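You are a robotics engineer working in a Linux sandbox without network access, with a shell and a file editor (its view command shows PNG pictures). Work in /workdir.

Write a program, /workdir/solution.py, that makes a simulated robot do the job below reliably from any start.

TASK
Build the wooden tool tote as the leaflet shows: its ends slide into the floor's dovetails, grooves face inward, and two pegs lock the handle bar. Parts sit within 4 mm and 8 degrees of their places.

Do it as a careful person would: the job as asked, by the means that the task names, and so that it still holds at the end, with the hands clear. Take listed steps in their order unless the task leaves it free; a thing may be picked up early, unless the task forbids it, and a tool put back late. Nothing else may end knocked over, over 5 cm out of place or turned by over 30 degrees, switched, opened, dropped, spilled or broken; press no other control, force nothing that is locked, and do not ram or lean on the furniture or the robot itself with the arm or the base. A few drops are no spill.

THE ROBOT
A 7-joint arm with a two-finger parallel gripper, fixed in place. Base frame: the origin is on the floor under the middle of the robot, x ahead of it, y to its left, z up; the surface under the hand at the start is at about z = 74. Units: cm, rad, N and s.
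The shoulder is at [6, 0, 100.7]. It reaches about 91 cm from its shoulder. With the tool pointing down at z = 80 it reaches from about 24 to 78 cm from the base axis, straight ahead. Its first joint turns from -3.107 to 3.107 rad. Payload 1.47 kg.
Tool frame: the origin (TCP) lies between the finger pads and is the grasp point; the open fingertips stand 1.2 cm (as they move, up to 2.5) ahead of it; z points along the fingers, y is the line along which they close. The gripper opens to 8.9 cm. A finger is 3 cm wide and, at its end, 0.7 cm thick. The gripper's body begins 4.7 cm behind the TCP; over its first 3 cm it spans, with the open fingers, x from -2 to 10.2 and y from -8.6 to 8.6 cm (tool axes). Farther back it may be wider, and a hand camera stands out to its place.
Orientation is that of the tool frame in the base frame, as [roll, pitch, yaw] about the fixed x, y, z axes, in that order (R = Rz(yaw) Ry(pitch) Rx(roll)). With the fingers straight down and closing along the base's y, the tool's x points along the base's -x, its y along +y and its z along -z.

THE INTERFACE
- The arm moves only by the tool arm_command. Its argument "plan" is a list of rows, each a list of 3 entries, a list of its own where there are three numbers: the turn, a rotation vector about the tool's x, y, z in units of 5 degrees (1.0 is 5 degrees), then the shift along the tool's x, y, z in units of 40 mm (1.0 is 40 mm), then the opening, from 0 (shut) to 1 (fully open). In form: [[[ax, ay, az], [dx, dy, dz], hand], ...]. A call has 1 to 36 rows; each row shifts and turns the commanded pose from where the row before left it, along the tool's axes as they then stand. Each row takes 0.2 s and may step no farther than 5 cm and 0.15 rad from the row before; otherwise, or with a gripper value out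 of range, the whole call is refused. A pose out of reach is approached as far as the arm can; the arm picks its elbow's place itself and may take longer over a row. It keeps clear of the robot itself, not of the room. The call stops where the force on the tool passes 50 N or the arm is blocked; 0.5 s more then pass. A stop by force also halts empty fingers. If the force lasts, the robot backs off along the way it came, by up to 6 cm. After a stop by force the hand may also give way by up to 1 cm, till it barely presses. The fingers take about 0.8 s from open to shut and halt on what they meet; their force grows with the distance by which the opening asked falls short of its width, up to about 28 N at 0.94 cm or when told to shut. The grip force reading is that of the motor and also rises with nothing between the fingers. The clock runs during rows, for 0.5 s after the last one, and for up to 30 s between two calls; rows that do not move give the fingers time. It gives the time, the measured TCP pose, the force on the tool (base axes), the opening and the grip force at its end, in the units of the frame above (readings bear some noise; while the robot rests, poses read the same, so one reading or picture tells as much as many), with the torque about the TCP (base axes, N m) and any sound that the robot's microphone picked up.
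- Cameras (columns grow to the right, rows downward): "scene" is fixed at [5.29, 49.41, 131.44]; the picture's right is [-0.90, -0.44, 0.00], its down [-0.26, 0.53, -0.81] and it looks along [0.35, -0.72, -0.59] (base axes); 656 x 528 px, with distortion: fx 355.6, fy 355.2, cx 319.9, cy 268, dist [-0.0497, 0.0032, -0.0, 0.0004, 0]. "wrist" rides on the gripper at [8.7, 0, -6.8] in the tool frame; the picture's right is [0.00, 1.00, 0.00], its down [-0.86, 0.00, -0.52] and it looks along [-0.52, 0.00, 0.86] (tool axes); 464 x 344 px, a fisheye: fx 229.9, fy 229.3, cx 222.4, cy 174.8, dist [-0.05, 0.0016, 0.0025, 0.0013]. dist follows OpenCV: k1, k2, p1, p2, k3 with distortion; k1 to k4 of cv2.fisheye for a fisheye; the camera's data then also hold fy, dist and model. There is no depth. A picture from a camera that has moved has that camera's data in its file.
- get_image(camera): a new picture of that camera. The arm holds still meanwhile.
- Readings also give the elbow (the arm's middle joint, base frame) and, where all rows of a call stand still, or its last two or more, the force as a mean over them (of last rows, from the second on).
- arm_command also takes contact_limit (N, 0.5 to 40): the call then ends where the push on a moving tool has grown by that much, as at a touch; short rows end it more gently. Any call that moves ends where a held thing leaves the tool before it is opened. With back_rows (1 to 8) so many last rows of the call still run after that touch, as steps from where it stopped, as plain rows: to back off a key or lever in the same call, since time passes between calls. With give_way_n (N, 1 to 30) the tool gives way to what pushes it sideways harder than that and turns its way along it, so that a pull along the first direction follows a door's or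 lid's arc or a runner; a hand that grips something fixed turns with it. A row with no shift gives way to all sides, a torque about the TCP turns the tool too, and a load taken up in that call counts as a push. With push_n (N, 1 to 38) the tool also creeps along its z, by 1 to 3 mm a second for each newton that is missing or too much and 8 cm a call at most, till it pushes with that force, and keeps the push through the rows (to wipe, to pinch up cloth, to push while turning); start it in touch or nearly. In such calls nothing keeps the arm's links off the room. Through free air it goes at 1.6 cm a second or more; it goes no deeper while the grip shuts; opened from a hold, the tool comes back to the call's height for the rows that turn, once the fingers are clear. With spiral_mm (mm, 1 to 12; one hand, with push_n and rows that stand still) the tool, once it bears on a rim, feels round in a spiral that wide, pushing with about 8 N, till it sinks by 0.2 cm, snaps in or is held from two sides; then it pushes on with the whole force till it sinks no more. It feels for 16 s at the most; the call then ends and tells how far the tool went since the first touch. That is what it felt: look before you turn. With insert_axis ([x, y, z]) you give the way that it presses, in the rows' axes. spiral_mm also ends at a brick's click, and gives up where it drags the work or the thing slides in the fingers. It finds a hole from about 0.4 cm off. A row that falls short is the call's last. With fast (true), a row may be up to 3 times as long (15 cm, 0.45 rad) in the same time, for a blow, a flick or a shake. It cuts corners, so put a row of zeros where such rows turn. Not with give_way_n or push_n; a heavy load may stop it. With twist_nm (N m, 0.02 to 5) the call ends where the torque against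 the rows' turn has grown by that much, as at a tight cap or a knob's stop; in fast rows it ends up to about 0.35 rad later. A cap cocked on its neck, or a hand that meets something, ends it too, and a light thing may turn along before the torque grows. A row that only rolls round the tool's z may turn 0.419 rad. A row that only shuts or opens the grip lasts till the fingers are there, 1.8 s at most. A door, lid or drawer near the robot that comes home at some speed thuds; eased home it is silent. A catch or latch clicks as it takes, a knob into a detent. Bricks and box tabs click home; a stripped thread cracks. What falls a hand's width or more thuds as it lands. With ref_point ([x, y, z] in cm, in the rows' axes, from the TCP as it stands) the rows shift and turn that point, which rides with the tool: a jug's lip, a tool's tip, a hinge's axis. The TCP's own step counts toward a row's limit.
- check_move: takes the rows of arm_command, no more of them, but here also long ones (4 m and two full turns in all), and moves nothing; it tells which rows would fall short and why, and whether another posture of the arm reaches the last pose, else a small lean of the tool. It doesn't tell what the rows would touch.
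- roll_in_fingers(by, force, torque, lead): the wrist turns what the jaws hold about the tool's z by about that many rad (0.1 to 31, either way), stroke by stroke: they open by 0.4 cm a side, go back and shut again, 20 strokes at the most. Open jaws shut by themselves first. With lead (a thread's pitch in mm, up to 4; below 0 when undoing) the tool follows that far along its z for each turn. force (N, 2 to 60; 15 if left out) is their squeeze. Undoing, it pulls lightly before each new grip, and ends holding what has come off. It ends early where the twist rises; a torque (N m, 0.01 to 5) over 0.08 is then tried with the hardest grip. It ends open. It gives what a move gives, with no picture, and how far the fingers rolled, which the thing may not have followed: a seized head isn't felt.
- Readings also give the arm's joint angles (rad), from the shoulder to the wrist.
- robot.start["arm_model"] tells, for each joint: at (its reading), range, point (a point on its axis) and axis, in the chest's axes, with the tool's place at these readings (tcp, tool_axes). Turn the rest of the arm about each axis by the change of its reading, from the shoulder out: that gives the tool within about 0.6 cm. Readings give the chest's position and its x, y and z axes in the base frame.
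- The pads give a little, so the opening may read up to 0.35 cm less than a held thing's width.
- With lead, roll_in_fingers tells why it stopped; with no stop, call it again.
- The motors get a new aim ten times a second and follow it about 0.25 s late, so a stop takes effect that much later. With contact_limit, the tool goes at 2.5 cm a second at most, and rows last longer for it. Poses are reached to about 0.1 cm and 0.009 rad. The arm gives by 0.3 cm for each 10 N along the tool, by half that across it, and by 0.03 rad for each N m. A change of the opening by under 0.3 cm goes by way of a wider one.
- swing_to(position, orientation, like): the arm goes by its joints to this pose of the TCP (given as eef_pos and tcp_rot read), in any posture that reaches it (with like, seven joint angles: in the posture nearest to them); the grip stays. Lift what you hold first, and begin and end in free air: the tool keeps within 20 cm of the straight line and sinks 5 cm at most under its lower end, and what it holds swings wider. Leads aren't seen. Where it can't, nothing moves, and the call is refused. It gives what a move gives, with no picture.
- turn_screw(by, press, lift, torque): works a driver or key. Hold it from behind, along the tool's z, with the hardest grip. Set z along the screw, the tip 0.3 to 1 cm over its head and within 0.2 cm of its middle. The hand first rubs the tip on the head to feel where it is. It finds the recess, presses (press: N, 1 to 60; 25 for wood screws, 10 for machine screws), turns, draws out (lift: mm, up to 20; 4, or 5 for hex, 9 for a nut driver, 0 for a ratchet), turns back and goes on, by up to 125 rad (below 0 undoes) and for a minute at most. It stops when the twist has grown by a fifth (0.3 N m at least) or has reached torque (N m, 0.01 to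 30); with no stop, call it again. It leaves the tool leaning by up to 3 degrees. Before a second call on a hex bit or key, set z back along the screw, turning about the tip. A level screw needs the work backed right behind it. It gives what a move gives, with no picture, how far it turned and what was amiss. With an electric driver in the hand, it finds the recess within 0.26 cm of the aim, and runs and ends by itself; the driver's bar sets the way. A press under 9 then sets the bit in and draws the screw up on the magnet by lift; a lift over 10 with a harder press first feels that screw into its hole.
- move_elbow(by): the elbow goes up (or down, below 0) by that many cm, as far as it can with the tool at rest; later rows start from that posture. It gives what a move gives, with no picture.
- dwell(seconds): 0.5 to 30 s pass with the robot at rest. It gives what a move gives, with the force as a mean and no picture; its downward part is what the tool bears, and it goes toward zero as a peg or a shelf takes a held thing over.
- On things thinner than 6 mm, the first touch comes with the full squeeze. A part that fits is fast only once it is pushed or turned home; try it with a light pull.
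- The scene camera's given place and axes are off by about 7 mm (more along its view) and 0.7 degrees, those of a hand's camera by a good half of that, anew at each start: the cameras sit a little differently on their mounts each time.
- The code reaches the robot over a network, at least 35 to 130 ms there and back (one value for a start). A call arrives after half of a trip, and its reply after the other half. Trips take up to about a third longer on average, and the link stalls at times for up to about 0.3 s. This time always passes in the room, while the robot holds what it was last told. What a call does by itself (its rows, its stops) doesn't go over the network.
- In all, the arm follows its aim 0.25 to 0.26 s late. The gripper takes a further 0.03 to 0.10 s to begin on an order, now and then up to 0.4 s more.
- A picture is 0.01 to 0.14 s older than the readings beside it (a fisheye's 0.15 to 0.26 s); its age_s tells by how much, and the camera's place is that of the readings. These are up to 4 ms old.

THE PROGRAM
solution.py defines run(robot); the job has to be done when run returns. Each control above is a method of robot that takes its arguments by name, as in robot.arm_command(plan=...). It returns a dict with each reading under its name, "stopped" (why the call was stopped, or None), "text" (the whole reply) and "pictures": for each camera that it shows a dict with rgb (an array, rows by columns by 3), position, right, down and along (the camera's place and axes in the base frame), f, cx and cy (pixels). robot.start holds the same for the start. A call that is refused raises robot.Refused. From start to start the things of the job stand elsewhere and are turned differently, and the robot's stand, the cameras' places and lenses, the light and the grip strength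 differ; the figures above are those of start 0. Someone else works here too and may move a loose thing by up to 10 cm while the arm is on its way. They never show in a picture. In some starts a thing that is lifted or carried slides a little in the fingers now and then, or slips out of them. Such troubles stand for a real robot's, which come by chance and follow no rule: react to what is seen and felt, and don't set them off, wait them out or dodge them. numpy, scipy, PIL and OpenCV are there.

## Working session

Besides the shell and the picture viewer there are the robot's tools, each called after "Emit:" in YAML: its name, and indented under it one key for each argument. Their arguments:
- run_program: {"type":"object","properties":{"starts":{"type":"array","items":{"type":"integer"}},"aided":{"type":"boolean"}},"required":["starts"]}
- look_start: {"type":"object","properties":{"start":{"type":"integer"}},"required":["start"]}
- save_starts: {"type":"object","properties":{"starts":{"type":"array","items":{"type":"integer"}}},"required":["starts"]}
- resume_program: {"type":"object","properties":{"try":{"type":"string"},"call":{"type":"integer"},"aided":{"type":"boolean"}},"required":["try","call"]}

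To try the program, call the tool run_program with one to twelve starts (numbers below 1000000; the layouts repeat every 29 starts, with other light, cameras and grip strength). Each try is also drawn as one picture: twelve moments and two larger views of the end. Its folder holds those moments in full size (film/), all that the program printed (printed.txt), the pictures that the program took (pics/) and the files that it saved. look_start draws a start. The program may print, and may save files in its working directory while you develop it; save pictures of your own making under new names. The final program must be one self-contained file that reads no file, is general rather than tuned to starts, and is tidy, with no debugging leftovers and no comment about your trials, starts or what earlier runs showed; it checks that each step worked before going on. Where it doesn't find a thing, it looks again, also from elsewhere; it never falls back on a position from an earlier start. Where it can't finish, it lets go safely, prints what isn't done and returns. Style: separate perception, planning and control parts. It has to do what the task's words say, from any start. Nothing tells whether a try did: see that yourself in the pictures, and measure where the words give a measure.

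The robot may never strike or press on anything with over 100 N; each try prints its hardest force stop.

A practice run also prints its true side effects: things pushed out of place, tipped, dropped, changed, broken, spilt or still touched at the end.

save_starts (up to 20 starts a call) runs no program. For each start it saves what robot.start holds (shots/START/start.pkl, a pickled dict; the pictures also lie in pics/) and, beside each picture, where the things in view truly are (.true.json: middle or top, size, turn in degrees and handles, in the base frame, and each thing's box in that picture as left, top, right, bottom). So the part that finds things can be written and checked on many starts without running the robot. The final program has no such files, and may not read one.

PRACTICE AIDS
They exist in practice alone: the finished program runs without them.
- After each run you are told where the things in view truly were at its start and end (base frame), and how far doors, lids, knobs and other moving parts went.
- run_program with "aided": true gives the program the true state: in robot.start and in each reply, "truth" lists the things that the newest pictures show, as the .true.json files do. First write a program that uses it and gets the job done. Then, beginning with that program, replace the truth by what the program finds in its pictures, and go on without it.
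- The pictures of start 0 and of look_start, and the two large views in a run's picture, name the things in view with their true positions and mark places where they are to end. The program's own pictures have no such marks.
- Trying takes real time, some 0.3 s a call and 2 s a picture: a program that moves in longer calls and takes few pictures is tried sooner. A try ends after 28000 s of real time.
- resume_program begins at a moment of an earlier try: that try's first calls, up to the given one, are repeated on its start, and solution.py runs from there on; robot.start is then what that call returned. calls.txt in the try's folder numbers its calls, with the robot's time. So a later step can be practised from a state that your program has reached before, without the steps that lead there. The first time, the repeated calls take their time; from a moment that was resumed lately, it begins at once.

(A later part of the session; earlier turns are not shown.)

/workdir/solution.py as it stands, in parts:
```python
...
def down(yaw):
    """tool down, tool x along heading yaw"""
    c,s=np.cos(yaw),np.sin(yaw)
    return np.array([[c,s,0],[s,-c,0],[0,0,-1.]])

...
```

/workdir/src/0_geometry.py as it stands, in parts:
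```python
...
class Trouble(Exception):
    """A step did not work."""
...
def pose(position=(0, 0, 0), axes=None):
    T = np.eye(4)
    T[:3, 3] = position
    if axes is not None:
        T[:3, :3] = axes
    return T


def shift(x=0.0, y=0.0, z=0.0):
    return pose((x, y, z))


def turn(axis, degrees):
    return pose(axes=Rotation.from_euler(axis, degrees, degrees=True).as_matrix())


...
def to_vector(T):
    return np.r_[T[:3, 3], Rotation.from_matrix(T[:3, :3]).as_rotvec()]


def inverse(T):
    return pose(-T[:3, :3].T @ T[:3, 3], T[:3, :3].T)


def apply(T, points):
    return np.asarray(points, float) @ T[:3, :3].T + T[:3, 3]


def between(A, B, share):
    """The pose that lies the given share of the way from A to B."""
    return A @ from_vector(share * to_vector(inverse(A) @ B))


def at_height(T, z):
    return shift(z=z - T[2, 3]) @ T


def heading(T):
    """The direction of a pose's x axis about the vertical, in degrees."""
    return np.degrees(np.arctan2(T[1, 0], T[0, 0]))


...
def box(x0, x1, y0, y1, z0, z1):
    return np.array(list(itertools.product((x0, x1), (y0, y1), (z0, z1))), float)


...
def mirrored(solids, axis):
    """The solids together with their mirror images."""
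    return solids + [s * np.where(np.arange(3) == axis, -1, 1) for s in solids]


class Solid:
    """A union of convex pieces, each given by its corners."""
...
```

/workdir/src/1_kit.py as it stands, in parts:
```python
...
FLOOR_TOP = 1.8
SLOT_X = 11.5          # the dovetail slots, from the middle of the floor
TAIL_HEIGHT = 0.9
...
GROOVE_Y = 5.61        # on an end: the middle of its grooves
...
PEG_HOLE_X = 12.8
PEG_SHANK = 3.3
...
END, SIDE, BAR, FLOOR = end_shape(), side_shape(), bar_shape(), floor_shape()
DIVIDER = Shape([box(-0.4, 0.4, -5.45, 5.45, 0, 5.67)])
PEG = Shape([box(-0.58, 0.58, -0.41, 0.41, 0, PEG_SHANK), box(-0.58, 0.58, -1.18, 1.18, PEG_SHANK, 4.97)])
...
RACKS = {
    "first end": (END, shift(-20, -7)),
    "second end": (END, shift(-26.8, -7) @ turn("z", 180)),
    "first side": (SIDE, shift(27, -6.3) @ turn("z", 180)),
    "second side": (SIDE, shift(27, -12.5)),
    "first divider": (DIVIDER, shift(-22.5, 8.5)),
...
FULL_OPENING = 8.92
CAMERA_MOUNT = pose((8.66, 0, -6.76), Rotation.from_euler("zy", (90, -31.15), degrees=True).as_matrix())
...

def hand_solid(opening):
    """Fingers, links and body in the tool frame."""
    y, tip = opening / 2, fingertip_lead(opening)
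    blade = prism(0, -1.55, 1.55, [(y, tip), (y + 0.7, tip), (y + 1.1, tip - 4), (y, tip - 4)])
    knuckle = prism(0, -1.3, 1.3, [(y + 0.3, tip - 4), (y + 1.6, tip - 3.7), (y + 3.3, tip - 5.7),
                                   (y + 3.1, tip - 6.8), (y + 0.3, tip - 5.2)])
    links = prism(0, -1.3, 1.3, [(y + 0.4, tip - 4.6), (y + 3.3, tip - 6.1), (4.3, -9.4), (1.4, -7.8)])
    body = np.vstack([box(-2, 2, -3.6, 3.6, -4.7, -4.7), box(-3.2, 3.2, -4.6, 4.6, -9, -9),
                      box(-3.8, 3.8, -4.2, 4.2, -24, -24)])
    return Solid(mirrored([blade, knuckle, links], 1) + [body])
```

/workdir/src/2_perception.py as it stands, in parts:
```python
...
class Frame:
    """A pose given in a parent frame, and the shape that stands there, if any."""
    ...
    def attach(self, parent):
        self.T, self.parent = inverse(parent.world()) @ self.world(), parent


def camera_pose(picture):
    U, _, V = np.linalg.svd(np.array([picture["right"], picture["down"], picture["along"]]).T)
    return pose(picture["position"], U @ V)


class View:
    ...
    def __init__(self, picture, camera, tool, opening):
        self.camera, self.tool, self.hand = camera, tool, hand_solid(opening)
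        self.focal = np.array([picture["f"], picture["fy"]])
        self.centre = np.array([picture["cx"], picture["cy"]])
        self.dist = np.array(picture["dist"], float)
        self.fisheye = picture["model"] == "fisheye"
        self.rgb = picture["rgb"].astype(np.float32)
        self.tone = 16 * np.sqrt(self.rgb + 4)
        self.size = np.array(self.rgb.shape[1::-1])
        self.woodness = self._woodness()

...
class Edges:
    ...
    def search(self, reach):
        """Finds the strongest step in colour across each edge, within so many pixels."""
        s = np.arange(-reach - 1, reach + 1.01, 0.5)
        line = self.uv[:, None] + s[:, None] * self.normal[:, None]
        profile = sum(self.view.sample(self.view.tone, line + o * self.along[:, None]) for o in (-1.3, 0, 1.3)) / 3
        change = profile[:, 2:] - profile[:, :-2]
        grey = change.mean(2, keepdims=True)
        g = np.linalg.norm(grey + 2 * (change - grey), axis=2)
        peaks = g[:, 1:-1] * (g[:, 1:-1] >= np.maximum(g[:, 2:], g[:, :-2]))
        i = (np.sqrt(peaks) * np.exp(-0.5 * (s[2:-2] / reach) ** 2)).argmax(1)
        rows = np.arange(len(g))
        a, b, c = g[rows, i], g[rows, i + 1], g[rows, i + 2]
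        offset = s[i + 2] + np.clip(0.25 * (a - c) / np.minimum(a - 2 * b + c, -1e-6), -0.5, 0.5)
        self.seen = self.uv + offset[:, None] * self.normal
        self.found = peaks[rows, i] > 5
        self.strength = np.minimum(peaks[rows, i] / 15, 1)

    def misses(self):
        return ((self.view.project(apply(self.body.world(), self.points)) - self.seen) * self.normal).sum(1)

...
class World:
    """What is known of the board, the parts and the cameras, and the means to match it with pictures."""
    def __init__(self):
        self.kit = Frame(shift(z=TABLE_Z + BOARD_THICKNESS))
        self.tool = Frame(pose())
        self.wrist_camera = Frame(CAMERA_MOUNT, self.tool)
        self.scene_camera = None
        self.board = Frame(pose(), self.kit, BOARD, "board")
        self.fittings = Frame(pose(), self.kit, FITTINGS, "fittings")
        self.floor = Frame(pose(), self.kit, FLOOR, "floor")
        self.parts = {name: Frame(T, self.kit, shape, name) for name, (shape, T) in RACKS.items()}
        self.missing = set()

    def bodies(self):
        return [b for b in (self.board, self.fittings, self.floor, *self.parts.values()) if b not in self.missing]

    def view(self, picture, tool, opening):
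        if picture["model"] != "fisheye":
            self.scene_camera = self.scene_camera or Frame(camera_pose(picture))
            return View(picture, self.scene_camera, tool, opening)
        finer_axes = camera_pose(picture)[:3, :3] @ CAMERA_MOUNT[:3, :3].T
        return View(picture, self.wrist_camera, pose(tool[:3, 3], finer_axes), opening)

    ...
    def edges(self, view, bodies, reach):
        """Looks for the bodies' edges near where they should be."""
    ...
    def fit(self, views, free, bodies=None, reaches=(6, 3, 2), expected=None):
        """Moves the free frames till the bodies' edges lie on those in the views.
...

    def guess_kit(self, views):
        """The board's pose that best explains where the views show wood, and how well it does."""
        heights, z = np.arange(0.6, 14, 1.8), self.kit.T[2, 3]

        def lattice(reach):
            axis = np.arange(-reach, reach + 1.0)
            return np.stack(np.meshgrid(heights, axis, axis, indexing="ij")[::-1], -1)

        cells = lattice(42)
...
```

```bash
cd /workdir && python3 - <<'E'
s=open('src/2_perception.py').read()
s=s.replace('''def camera_pose(picture):''','''class Camera(Frame):
    """A camera's frame, and by how many pixels its bright patches spread into dark ones."""
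    spread = 0.0


def camera_pose(picture):''')
s=s.replace('''        self.camera, self.tool, self.hand = camera, tool, hand_solid(opening)
''','''        self.camera, self.tool = camera, tool
''')
s=s.replace('''        self.rgb = picture["rgb"]''','''        self.hand = hand_solid(opening, with_camera=not self.fisheye)
        self.rgb = picture["rgb"]''')
s=s.replace('''        self.seen = self.uv + offset[:, None] * self.normal
''','''        light = (profile ** 2).mean(2)
        after, before = light[rows, np.minimum(i + 6, len(s) - 1)], light[rows, np.maximum(i - 2, 0)]
        self.contrast = (after - before) / (after + before)
        self.seen = self.uv + (offset + self.view.camera.spread * self.contrast)[:, None] * self.normal
''')
s=s.replace("self.wrist_camera = Frame(CAMERA_MOUNT, self.tool)","self.grip = Frame(pose(), self.tool, name=\"grip\")\n        self.wrist_camera = Camera(CAMERA_MOUNT, self.tool)")
s=s.replace("self.scene_camera or Frame(camera_pose(picture))","self.scene_camera or Camera(camera_pose(picture))")
s=s.replace('''    def guess_kit(self, views):''','''    def learn_spread(self, views):
        """Measures how far the camera of these views puts edges to their dark side."""
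        matches = [e for view in views for e in self.edges(view, self.bodies(), 2)]
        shifted = total = 0.0
        for e in matches:
            self.tool.T = e.view.tool
            miss = e.misses()
            weight = e.weight * e.found * (np.abs(miss) < 1.2) * e.contrast
            shifted, total = shifted + weight @ miss, total + weight @ e.contrast
        views[0].camera.spread += shifted / (total + 5)

    def guess_kit(self, views):''')
open('src/2_perception.py','w').write(s)
s=open('src/1_kit.py').read()
s=s.replace("def hand_solid(opening):","def hand_solid(opening, with_camera=True):")
s=s.replace('''    return Solid(mirrored([blade, knuckle, links], 1) + [body])
''','''    camera = apply(CAMERA_MOUNT, box(-2.2, 2.2, -2.2, 2.2, -2.6, 0))
    bracket = np.vstack([box(7.5, 10, -1.2, 1.2, -9.5, -9.5), box(3, 5, -1.2, 1.2, -17, -17)])
    return Solid(mirrored([blade, knuckle, links], 1) + [body] + [camera, bracket] * with_camera)

''')
open('src/1_kit.py','w').write(s)
E
cat > src/3_control.py <<'E'


# ======================================================================================
# Control
# ======================================================================================

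class Slipped(Trouble):
    """The held part has left the fingers."""


class Arm:
    """Moves the tool along straight legs and keeps track of the pose that it was told to hold.

    A leg is a goal pose and the length of the steps towards it; a step takes 0.2 s.
    """

    def __init__(self, robot):
        self.robot = robot
        self._note(robot.start)
        self.aim = self.tool
        self.hand = min(self.opening / FULL_OPENING, 1.0)
        self.holding = False

    def _note(self, reply):
        self.reply = reply
        self.tool = pose(reply["eef_pos"], Rotation.from_euler("xyz", reply["tcp_rot"]).as_matrix())
        self.opening = reply["width"]
        self.settled = False

    def _aims(self, legs):
        aims = [self.aim]
        for goal, step in legs:
            start = aims[-1]
            way = to_vector(inverse(start) @ goal)
            count = max(np.linalg.norm(way[:3]) / step, np.linalg.norm(way[3:]) / min(0.14, 0.045 * step), 1)
            aims += [between(start, goal, share) for share in np.linspace(0, 1, int(np.ceil(count)) + 1)[1:]]
        return aims

    def _send(self, aims, **options):
        steps = [to_vector(inverse(a) @ b) for a, b in zip(aims, aims[1:])]
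        plan = [[(s[3:] / np.radians(5)).tolist(), (s[:3] / 4).tolist(), self.hand] for s in steps]
        self._note(self.robot.arm_command(plan=plan, **options))
        self.aim = aims[-1]
        if self.reply["stopped"]:
            passed = [between(a, b, share) for a, b in zip(aims, aims[1:]) for share in np.linspace(0, 1, 11)]
            self.aim = min(passed, key=lambda T: gap(T, self.tool))
            if gap(self.aim, self.tool) > 0.4:
                self.aim = self.tool
        if self.holding and self.opening < 0.3:
            self.holding = False
            raise Slipped("it slipped out of the fingers")
        return not self.reply["stopped"]

    def attempt(self, *legs, **options):
        """Follows the legs; tells whether the tool got to their end."""
        aims = self._aims(legs)
        return all(self._send(aims[i:i + 37], **options) for i in range(0, len(aims) - 1, 36))

    def move(self, *legs, **options):
        if not self.attempt(*legs, **options):
            raise Trouble(f"the arm was stopped ({self.reply['stopped']})")

    def easing(self, goal, start=None, step=2.0):
        """Legs that reach the goal slowly, since the joints then come to rest nearest to their aims."""
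        start = self.aim if start is None else start
        far = gap(start, goal)
        legs = [(between(goal, start, rest / far), s) for rest, s in ((1.2, step), (0.3, 0.3)) if far > 1.2 * rest]
        return legs + [(goal, 0.06)]

    def trim(self):
        """Takes up part of the offset between the aim and the tool, which is in free air."""
        self.aim = between(self.aim, self.tool, 0.6)

    def swing(self, goal, joints):
        angles = Rotation.from_matrix(goal[:3, :3]).as_euler("xyz")
        self._note(self.robot.swing_to(position=goal[:3, 3].tolist(), orientation=angles.tolist(), like=joints))
        self.aim = goal if gap(goal, self.tool) < 0.5 else self.tool

    def prepare_opening(self, width):
        """The fingers go to this width during the next move."""
        self.hand, self.holding = float(np.clip(width / FULL_OPENING, 0, 1)), False

    def set_opening(self, width):
        self.prepare_opening(width)
        self.attempt(*[(self.aim, 1)] * 3)

    def picture(self, camera):
        if not self.settled:
            self._note(self.robot.dwell(seconds=0.5))
            self.settled = True
        return self.robot.get_image(camera=camera)["pictures"][camera]
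E
python3 - <<'E'
s=open('/workdir/src/0_geometry.py').read()
s=s.replace('''def at_height(T, z):''','''def gap(A, B):
    """How far apart two poses are, counting a turn by what it does at 10 cm."""
    return np.linalg.norm(to_vector(inverse(A) @ B) * (1, 1, 1, 10, 10, 10))


def at_height(T, z):''')
open('/workdir/src/0_geometry.py','w').write(s)
E
cat > src/4_planning.py <<'E'


# ======================================================================================
# Planning
# ======================================================================================

SHOULDER = np.array([6.0, 0.0, 100.7])
CLEAR_Z = 19.5         # at this height over the board the empty hand clears the tote

# Where the parts belong, in the floor's frame and in the leaflet's order.
SEATS = {
    "first end": shift(SLOT_X, 0, FLOOR_TOP - TAIL_HEIGHT),
    "second end": shift(-SLOT_X, 0, FLOOR_TOP - TAIL_HEIGHT) @ turn("z", 180),
    "first side": shift(0, GROOVE_Y, 0.15) @ turn("z", 180),
    "second side": shift(0, -GROOVE_Y, 0.15),
    "first divider": shift(5.5, 0, FLOOR_TOP),
    "second divider": shift(0, 0, FLOOR_TOP),
    "third divider": shift(-5.5, 0, FLOOR_TOP),
    "handle bar": shift(0, 0, 12.7),
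    "first peg": shift(PEG_HOLE_X, 0, 13.7 - PEG_SHANK),
    "second peg": shift(-PEG_HOLE_X, 0, 13.7 - PEG_SHANK),
}


def downward(x, y, z, facing=90, lean=0):
    """A tool pose that points down, with the camera towards the heading `facing` and the fingers leaning that way."""
    return shift(x, y, z) @ turn("z", facing) @ turn("x", 180) @ turn("y", lean)


SURVEY_POSES = [downward(0, 0, 25), downward(-20, 0, 21, 90, 20), downward(-10, -2, 19.5, 10),
                downward(4, 0, 9, 0), downward(4, 0, 9, 90, -15), downward(2, 0, 9, 180), downward(22, -2, 19.5)]


def lean_for(position):
    """How far the fingers have to lean away from the robot to reach a place, in degrees."""
    return float(np.clip(2.2 * (np.linalg.norm(position[:2] - SHOULDER[:2]) - 64), 0, 30))


def ready_joints(goal):
    """A posture with the elbow up for a tool pose that points down."""
    azimuth = np.arctan2(*(goal[:2, 3] - SHOULDER[:2])[::-1])
    roll = (azimuth - np.radians(heading(goal)) + np.pi) % (2 * np.pi) - np.pi
    return [float(azimuth), -0.4, 0.0, 2.1, 0.0, 1.3, float(roll)]
E
cat > src/5_job.py <<'E'


# ======================================================================================
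# The job
# ======================================================================================

STEADY = (0.05, 0.05, 0.03, 0.0005, 0.0005, 0.002)
NUDGED = (0.3, 0.3, 0.03, 0.0005, 0.0005, 0.006)
STANDING = (0.3, 0.3, 0.03, 0.006, 0.006, 0.02)
SEATED = (0.15, 0.15, 0.15, 0.01, 0.01, 0.01)
IN_PLAY = (0.03, 0.03, 0.01, 0.002, 0.002, 0.002)
IN_FINGERS = (0.15, 0.05, 0.15, 0.004, 0.015, 0.004)


class Builder:
    def __init__(self, robot):
        self.robot = robot
        self.arm = Arm(robot)
        self.world = World()
        self.held = None
        self.built = []

    # ---- looking

    def look(self, camera="wrist"):
        return self.world.view(self.arm.picture(camera), self.arm.tool, self.arm.opening)

    def watch(self, free, cameras=("wrist",), reaches=(8, 4, 2, 2)):
        """Takes new pictures and matches the board, the tote and the given frames with them."""
        world = self.world
        views = [self.look(camera) for camera in cameras]
        loose = {world.kit: NUDGED, world.floor: IN_PLAY, **{part: IN_PLAY for part in self.built}, **free}
        if "scene" in cameras:
            loose[world.scene_camera] = (0.05, 0.05, 0.05, 0.001, 0.001, 0.001)
        support = world.fit(views, loose, reaches=reaches)
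        world.tool.T = self.arm.tool
        return support

    def survey(self):
        """Finds the board and learns how the cameras sit."""
        world, arm = self.world, self.arm
        scene = world.view(self.robot.start["pictures"]["scene"], arm.tool, arm.opening)
        score, world.kit.T = world.guess_kit([scene])
        world.fit([scene], {world.kit: (2, 2, 1, 0.001, 0.001, 0.04)}, reaches=(10, 6, 3))
        first = self.on_board(SURVEY_POSES[0])
        arm.move((at_height(arm.aim, max(arm.aim[2, 3], first[2, 3] + 8)), 3))
        arm.swing(at_height(first, arm.aim[2, 3]), ready_joints(first))
        free = {world.kit: (2, 2, 1, 0.002, 0.002, 0.04), world.wrist_camera: (0.5, 0.5, 0.5, 0.01, 0.01, 0.01)}
        expected = {world.kit: shift(*world.kit.T[:3, 3]) @ turn("z", heading(world.kit.T)),
                    world.wrist_camera: CAMERA_MOUNT}
        views = []
        for spot in SURVEY_POSES:
            arm.move((self.on_board(spot), 3.5))
            views.append(self.look())
            world.fit(views, free, reaches=(14, 8, 4) if len(views) == 1 else (8, 4), expected=expected)
            arm.prepare_opening(3)
        free.update({part: STANDING for part in world.parts.values()})
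        free[world.floor] = IN_PLAY
        for _ in range(2):
            world.fit(views, free, reaches=(3, 2), expected=expected)
            world.learn_spread(views)
        scene = self.look("scene")
        for reaches in ((10, 6, 3, 2), (2,)):
            world.fit([scene], {world.scene_camera: (1, 1, 1, 0.015, 0.015, 0.015)}, reaches=reaches)
            world.learn_spread([scene])

    # ---- moving

    def on_board(self, T):
        return self.world.kit.T @ T

    def board_pose(self, T):
        return inverse(self.world.kit.T) @ T

    def hover(self, goal):
        """Takes the empty hand over everything to a pose given on the board."""
        start = self.board_pose(self.arm.aim)
        way = [at_height(start, max(start[2, 3], CLEAR_Z)), at_height(goal, max(goal[2, 3], CLEAR_Z))]
        if abs(heading(way[0] @ turn("z", 90)) - heading(way[1] @ turn("z", 90))) > 120:
            way.insert(1, downward(*(way[0][:3, 3] + way[1][:3, 3]) / 2))
        self.arm.move(*[(self.on_board(T), 3.5) for T in way + [goal]])

    def tool_for(self, T):
        """The tool's pose that puts the held part at a pose given in the floor's frame."""
        return self.world.floor.world() @ T @ inverse(self.world.grip.T @ self.held.T)

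    def place_of(self, part):
        self.world.tool.T = self.arm.tool
        return inverse(self.world.floor.world()) @ part.world()

    def pick(self, part, grip, width):
        """Grips the part with the tool at `grip` in its frame."""
        world, arm = self.world, self.arm
        arm.prepare_opening(width + 1.6)
        above = shift(z=part.shape.high[2] + 4.0 - grip[2, 3])
        self.hover(above @ self.board_pose(part.world() @ grip))
        support = self.watch({part: STANDING})
        if support.get(part, 0) < 0.5:
            raise Trouble("it is not where it was")
        goal = part.world() @ grip
        arm.move((above @ goal, 1), *arm.easing(goal, above @ goal), contact_limit=5)
        arm.set_opening(0)
        if abs(arm.opening - width) > 0.45:
            raise Trouble(f"the fingers closed to {arm.opening:.1f} cm instead of {width:.1f}")
        arm.holding, self.held = True, part
        world.tool.T, world.grip.T = arm.tool, pose()
        part.attach(world.grip)

    def line_up(self, T, tolerance=0.04):
        """Brings the held part to a pose in the floor's frame, as the cameras see it."""
        arm = self.arm
        for _ in range(4):
            self.watch({self.world.grip: IN_FINGERS}, ("wrist", "scene"))
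            arm.trim()
            error = self.place_of(self.held) @ inverse(T)
            ends = apply(T, self.held.shape.corners[self.held.shape.corners[:, 2] < self.held.shape.low[2] + 3])
            miss = np.abs(apply(error, ends) - ends).max(0)
            if np.all(miss < (tolerance, tolerance, 2 * tolerance)):
                break
            arm.move(*arm.easing(self.tool_for(T)), contact_limit=4)

    def let_go(self, part):
        """Opens the fingers a little and lifts them off the part."""
        arm = self.arm
        self.world.tool.T = arm.tool
        part.attach(self.world.floor)
        self.held = None
        arm.set_opening(arm.opening + 1.5)
        top = apply(part.world(), part.shape.corners)[:, 2].max()
        arm.move((at_height(arm.aim, top + 4.0), 1.5))

    def carry(self, *places):
        legs = [(self.tool_for(T), 2.5) for T in places[:-1]]
        self.arm.move(*legs, *self.arm.easing(self.tool_for(places[-1]), legs[-1][0] if legs else None))

    def lift(self, height):
        T = at_height(self.place_of(self.held), height)
        self.arm.move((shift(z=0.5) @ self.arm.aim, 0.2), (self.tool_for(T), 0.5), contact_limit=8)
        return T

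    def feel_to(self, T, step, force):
        return self.arm.attempt((self.tool_for(T), step), contact_limit=force)

    def check_seat(self, part):
        self.watch({part: SEATED}, ("wrist", "scene"))
        self.built.append(part)
        return to_vector(inverse(SEATS[part.name]) @ part.T)

    # ---- the steps

    def fit_end(self, part):
        seat = SEATS[part.name]
        self.pick(part, inverse(self.place_of(part)) @ downward(*apply(self.place_of(part), (0, 0, 11.5))), 1.2)
        side = -1
        T = self.lift(4.2)
        entry = shift(0, side * 10.3, 0.12) @ seat
        self.carry(shift(x=seat[0, 3] - T[0, 3]) @ T, at_height(entry, 4.2), shift(z=0.5) @ entry)
        self.line_up(shift(z=0.5) @ entry, 0.1)
        self.arm.move(*self.arm.easing(self.tool_for(entry)), contact_limit=4)
        self.line_up(entry)
        self.feel_to(shift(y=-side * 1.5) @ entry, 0.1, 2.5)
        self.feel_to(shift(0, side * 0.5, 0.08) @ seat, 0.4, 4)
        self.feel_to(shift(0, side * 0.2, 0.04) @ seat, 0.06, 4)
        self.watch({self.world.grip: IN_FINGERS}, ("wrist", "scene"))
        self.feel_to(seat, 0.04, 4)
        self.let_go(part)
        self.check_seat(part)

    def lower_in(self, seat, rim):
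        self.line_up(shift(z=rim + 0.35) @ seat)
        self.feel_to(shift(z=rim - 0.5) @ seat, 0.06, 2.5)
        self.feel_to(shift(z=0.05) @ seat, 0.3, 5)

    def fit_side(self, part):
        seat = SEATS[part.name]
        self.pick(part, inverse(self.place_of(part)) @ downward(*(self.place_of(part)[:3, 3] + (-2, 0, 6.6)), 0), 1.0)
        T = self.lift(3.0)
        lane = np.sign(seat[1, 3]) * 7.0
        self.carry(at_height(T, 9.5), shift(0, lane - T[1, 3]) @ at_height(T, 9.5),
                   shift(0, lane - seat[1, 3]) @ at_height(seat, 9.5), at_height(seat, 8.3))
        self.line_up(at_height(seat, 8.3), 0.1)
        self.feel_to(shift(z=5.2) @ seat, 0.2, 2.5)
        self.lower_in(seat, 4.6)
        self.let_go(part)
        self.check_seat(part)

    def fit_divider(self, part):
        seat = SEATS[part.name]
        lean = lean_for(part.world()[:3, 3])
        self.pick(part, inverse(self.place_of(part)) @ downward(*(self.place_of(part)[:3, 3] + (0, 0, 5.4)), 90, lean), 0.8)
        T = self.lift(2.6)
        self.carry(at_height(T, 7.2), shift(-17, 0, 17), at_height(seat, 17), at_height(seat, 8.3))
        self.line_up(at_height(seat, 8.3), 0.1)
        self.lower_in(seat, 5.55)
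        self.let_go(part)
        self.check_seat(part)

    def fit_bar(self, part):
        seat = shift(z=0.15) @ SEATS[part.name]
        self.pick(part, downward(3, 0, 1.4, 180), 2.0)
        T = self.lift(4.5)
        self.carry(at_height(T, 12.85), shift(28.5, T[1, 3]) @ seat, shift(28.2) @ seat)
        self.line_up(shift(28.2) @ seat, 0.1)
        self.feel_to(shift(26.5) @ seat, 0.15, 3)
        self.feel_to(shift(12) @ seat, 0.5, 5)
        self.watch({self.world.grip: IN_FINGERS}, ("wrist", "scene"))
        self.feel_to(shift(11.5, 0, -0.13) @ seat, 0.1, 5)
        self.let_go(part)
        self.pick(part, downward(-4, 0, 1.4, 180), 2.0)
        self.line_up(shift(5.2) @ seat, 0.1)
        self.feel_to(shift(3.5) @ seat, 0.15, 3)
        self.feel_to(shift(0.3) @ seat, 0.4, 5)
        self.line_up(shift(z=-0.08) @ seat, 0.06)
        self.let_go(part)
        self.check_seat(part)

    def fit_peg(self, part):
        bar = self.world.parts["handle bar"]
        seat = bar.T @ inverse(SEATS["handle bar"]) @ SEATS[part.name]
        self.pick(part, downward(0, 0, 4.97 + 2.42 - 1.4, 90), 1.17)
        T = self.lift(3.0)
        self.carry(at_height(T, 16.5), shift(0, T[1, 3]) @ at_height(seat, 16.5), at_height(seat, 16.5), shift(z=4) @ seat)
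        self.line_up(shift(z=3.7) @ seat)
        self.feel_to(shift(z=2.7) @ seat, 0.06, 2.5)
        self.feel_to(shift(z=1.65) @ seat, 0.15, 3)
        self.let_go(part)
        self.check_seat(part)

    def build(self):
        self.survey()
        steps = {END: self.fit_end, SIDE: self.fit_side, DIVIDER: self.fit_divider, BAR: self.fit_bar, PEG: self.fit_peg}
        for name in SEATS:
            part = self.world.parts[name]
            steps[part.shape](part)
        self.hover(downward(0, 0, 27))


def run(robot):
    Builder(robot).build()
E
cat > dev/debug.py <<'E'


# ---- development logging
import pickle, time, traceback, sys
np.set_printoptions(linewidth=200, suppress=True, precision=3)
LOG = []
def _fmt(v): return '[' + ' '.join('%6.2f' % x for x in v[:3]) + ' |' + ' '.join('%4.0f' % (x*1000) for x in v[3:]) + ']'
def _state(w):
    fr = dict(kit=w.kit, grip=w.grip, wc=w.wrist_camera, floor=w.floor, **w.parts)
    if w.scene_camera: fr['sc'] = w.scene_camera
    names = {id(f): k for k, f in fr.items()}; names[id(w.tool)] = 'tool'
    return dict(fr={k: (f.T.copy(), names.get(id(f.parent)), getattr(f, 'spread', 0)) for k, f in fr.items()}, missing=[m.name for m in w.missing])
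_B = [None]
class _Robot:
    def __init__(s, r): s._r = r; s.start = r.start; s.Refused = r.Refused; s.n = 0
    def __getattr__(s, k):
        f = getattr(s._r, k)
        def g(**kw):
            s.n += 1
            r = f(**kw); b = _B[0]
            if k in ('arm_command', 'swing_to'):
                K = inverse(b.world.kit.T); fo = K[:3, :3] @ np.array(r['ft_force']); mo = K[:3, :3] @ np.array(r['moment'])
                fs = sys._getframe(1); names = []
                while fs and len(names) < 3:
                    if fs.f_code.co_name not in ('_send', 'attempt', 'move', '<genexpr>', 'g', 'h'): names.append(fs.f_code.co_name)
                    fs = fs.f_back
                o = {a: (np.round(v, 2).tolist() if not isinstance(v, bool) else v) for a, v in kw.items() if a not in ('plan', 'like', 'position', 'orientation')}
                print('%3d %5.1f %-26s n%-2d at %s F %s M %s w %.2f %s %s %s' % (s.n, r['t'], '<'.join(names[:2]), len(kw.get('plan', [])), np.round(apply(K, r['eef_pos']), 2), np.round(fo, 1), np.round(mo, 2), r['width'], o or '', (r['stopped'] or '')[:110], r.get('sound', r.get('sounds', '')) or ''))
            return r
        return g
_view = World.view
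def _v(self, picture, tool, opening):
    v = _view(self, picture, tool, opening); v.id = len(LOG)
    LOG.append(dict(kind='view', pic=picture, tool=tool, opening=opening, call=getattr(_B[0].robot, 'n', 0))); return v
World.view = _v
_fit = World.fit
def _f(self, views, free, *a, **kw):
    before = _state(self); T0 = {f: f.T for f in free}
    s = _fit(self, views, free, *a, **kw)
    if sys._getframe(1).f_code.co_name in QUIET: return s
    LOG.append(dict(kind='fit', views=[v.id for v in views], before=before, after=_state(self)))
    b = _B[0]; self.tool.T = views[0].tool
    out = ['      fit#%d %s kit%s' % (len(LOG)-1, sys._getframe(2).f_code.co_name, _fmt(to_vector(inverse(T0.get(self.kit, self.kit.T)) @ self.kit.T)))]
    if self.grip in free: out.append('grip' + _fmt(to_vector(self.grip.T)))
    for p in self.parts.values():
        if (p is b.held) or (p in free and len(views) < 3 and max(free[p]) > 0.05):
            P = inverse(self.floor.world()) @ p.world(); S = SEATS[p.name]
            if gap(P, RACKS[p.name][1]) < gap(P, S): S = RACKS[p.name][1]
            out.append('%s %s s%.2f' % (p.name, _fmt(np.r_[P[:3, 3] - S[:3, 3], to_vector(P @ inverse(S))[3:]]), s.get(p, -1)))
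    print(*out, 'floor s%.2f' % s.get(self.floor, -1))
    return s
QUIET = ('_settle', 'search')
World.fit = _f
_run = run
_init = Builder.__init__
def _i(self, robot): _B[0] = self; _init(self, robot)
Builder.__init__ = _i
def run(robot):
    t0 = time.process_time()
    try: _run(_Robot(robot))
    except Exception: traceback.print_exc(file=sys.stdout)
    w = _B[0].world
    print('kit', w.kit.T[:3, 3], heading(w.kit.T), 'mount', _fmt(to_vector(inverse(CAMERA_MOUNT) @ w.wrist_camera.T)), 'spread', w.wrist_camera.spread, w.scene_camera.spread, 'cpu', time.process_time() - t0)
    pickle.dump(LOG, open('log.pkl', 'wb'))
E
cat > dev/mk.sh <<'E'
#!/bin/bash
cd /workdir
if [ "$1" = final ]; then cat src/[0-9]*.py > solution.py; else cat src/[0-9]*.py dev/debug.py $@ > solution.py; fi
python3 -m pyflakes solution.py 2>/dev/null; python3 -c "import ast;ast.parse(open('solution.py').read())"
E
chmod +x dev/mk.sh; dev/mk.sh
```

```text
(no output)
```

Emit:
run_program:
  starts: [0]

```text
start 0: the program ran to its end; ended at 387 s after 296 calls; force stops 0; side effects: tote side is still touched; picture: runs/010_start0/film.png
truly, at the start (base frame, cm): tote end middle [37.5, 20.0, 82.4], turned -90.0 degrees; tote side middle [32.0, -27.0, 78.8], turned -90.0 degrees; oak peg middle [50.5, -25.0, 78.1], turned -90.0 degrees; tote end middle [37.5, 26.8, 82.4], turned 90.0 degrees; tote side middle [38.2, -27.0, 78.8], turned 90.0 degrees; oak peg middle [50.5, -31.0, 78.1], turned -90.0 degrees; tote divider middle [37.5, 33.5, 78.0], turned -90.0 degrees; tote divider middle [53.0, 22.5, 78.0], turned -90.0 degrees; tote divider middle [53.0, 30.0, 78.0], turned -90.0 degrees; oak handle bar middle [56.3, 0.0, 77.4], turned -90.0 degrees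; tote floor middle [44.5, 0.0, 76.1], turned -90.0 degrees; tote board middle [44.5, 0.0, 75.8], turned -90.0 degrees
truly, at the end (base frame, cm): tote end middle [44.7, -11.5, 83.4], turned -90.0 degrees; tote side middle [38.9, 0.1, 79.1], turned -90.0 degrees; tote end middle [44.5, 11.5, 83.4], turned 90.0 degrees; tote side middle [50.3, 0.0, 79.1], turned 90.0 degrees; oak peg middle [50.5, -31.0, 78.1], turned -90.0 degrees; tote divider middle [44.7, 5.5, 79.8], turned -90.0 degrees; tote divider middle [44.6, -5.4, 79.8], turned -90.0 degrees; tote divider middle [44.1, 0.0, 82.5], turned -91.0 degrees; oak handle bar middle [56.3, 0.0, 77.4], turned -90.0 degrees; tote floor middle [44.6, 0.0, 76.1], turned -90.0 degrees; tote board middle [44.5, 0.0, 75.8], turned -90.0 degrees; tote leaflet middle [73.9, -9.0, 87.3], turned -97.0 degrees
oor s0.86
285 365.0 line_up<lower_in           n5  at [-5.47  0.18 12.95] F [-0.5  0.5  0.6] M [0.   0.01 0.  ] w 0.85 {'contact_limit': 4}  
286 367.6 feel_to<lower_in           n15 at [-5.47  0.21 12.56] F [-0.6  0.2  0.4] M [-0.01  0.05  0.  ] w 0.85 {'contact_limit': 2.5} stopped in row 10: the force on the tool changed by as much as was asked; the commanded pose now lies on the r 
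287 372.0 feel_to<lower_in           n19 at [-5.44  0.21  7.18] F [ 0.3 -0.4  2.2] M [-0.05 -0.07  0.02] w 0.85 {'contact_limit': 5}  
288 373.5 set_opening<let_go         n3  at [-5.43  0.21  7.07] F [-0.9 -0.3  0.2] M [ 0.05 -0.   -0.02] w 2.28   
289 375.5 let_go<fit_divider         n3  at [-5.51 -0.02 11.59] F [0.4 0.3 2.1] M [-0.02  0.13 -0.02] w 2.32   
      fit#187 check_seat kit[  0.04  -0.01   0.05 |  -0   -1    0] third divider [  0.08   0.03   0.08 |  -6  -15   -4] s0.83 floor s0.76
293 382.3 hover<pick                 n19 at [ 3.03 11.81  7.16] F [0.  0.4 0.6] M [ 0.02 -0.03  0.03] w 3.58   
      fit#189 pick kit[ -0.04  -0.01  -0.01 |   0    0   -2] handle bar [ -0.19  -0.11  -0.01 |   4    4    4] s0.95 floor s0.47
296 387.4 pick<fit_bar               n12 at [ 2.84 11.79  3.83] F [-0.1  0.6  0.6] M [-0.03  0.05 -0.01] w 3.58 {'contact_limit': 5} stopped in row 12: the force on the tool changed by as much as was asked; the commanded pose now lies on the r 
Traceback (most recent call last):
  File "solution.py", line 970, in run
    try: _run(_Robot(robot))
         ~~~~^^^^^^^^^^^^^^^
  File "solution.py", line 910, in run
    Builder(robot).build()
    ~~~~~~~~~~~~~~~~~~~~^^
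  File "solution.py", line 905, in build
    steps[part.shape](part)
    ~~~~~~~~~~~~~~~~~^^^^^^
  File "solution.py", line 871, in fit_bar
    self.pick(part, downward(3, 0, 1.4, 180), 2.0)
    ~~~~~~~~~^^^^^^^^^^^^^^^^^^^^^^^^^^^^^^^^^^^^^
  File "solution.py", line 772, in pick
    arm.move((above @ goal, 1), *arm.easing(goal, above @ goal), contact_limit=5)
    ~~~~~~~~^^^^^^^^^^^^^^^^^^^^^^^^^^^^^^^^^^^^^^^^^^^^^^^^^^^^^^^^^^^^^^^^^^^^^
  File "solution.py", line 598, in move
    raise Trouble(f"the arm was stopped ({self.reply['stopped']})")
<run_path>.Trouble: the arm was stopped (stopped in row 12: the force on the tool changed by as much as was asked; the commanded pose now lies on the row's line, as far along as the tool got)
kit [44.506  0.062 75.228] -90.02401710284302 mount [ -0.55   0.01  -0.05 |  -6    1    4] spread 0.19777523351507598 0.5211546896912999 cpu 32.705393361
```

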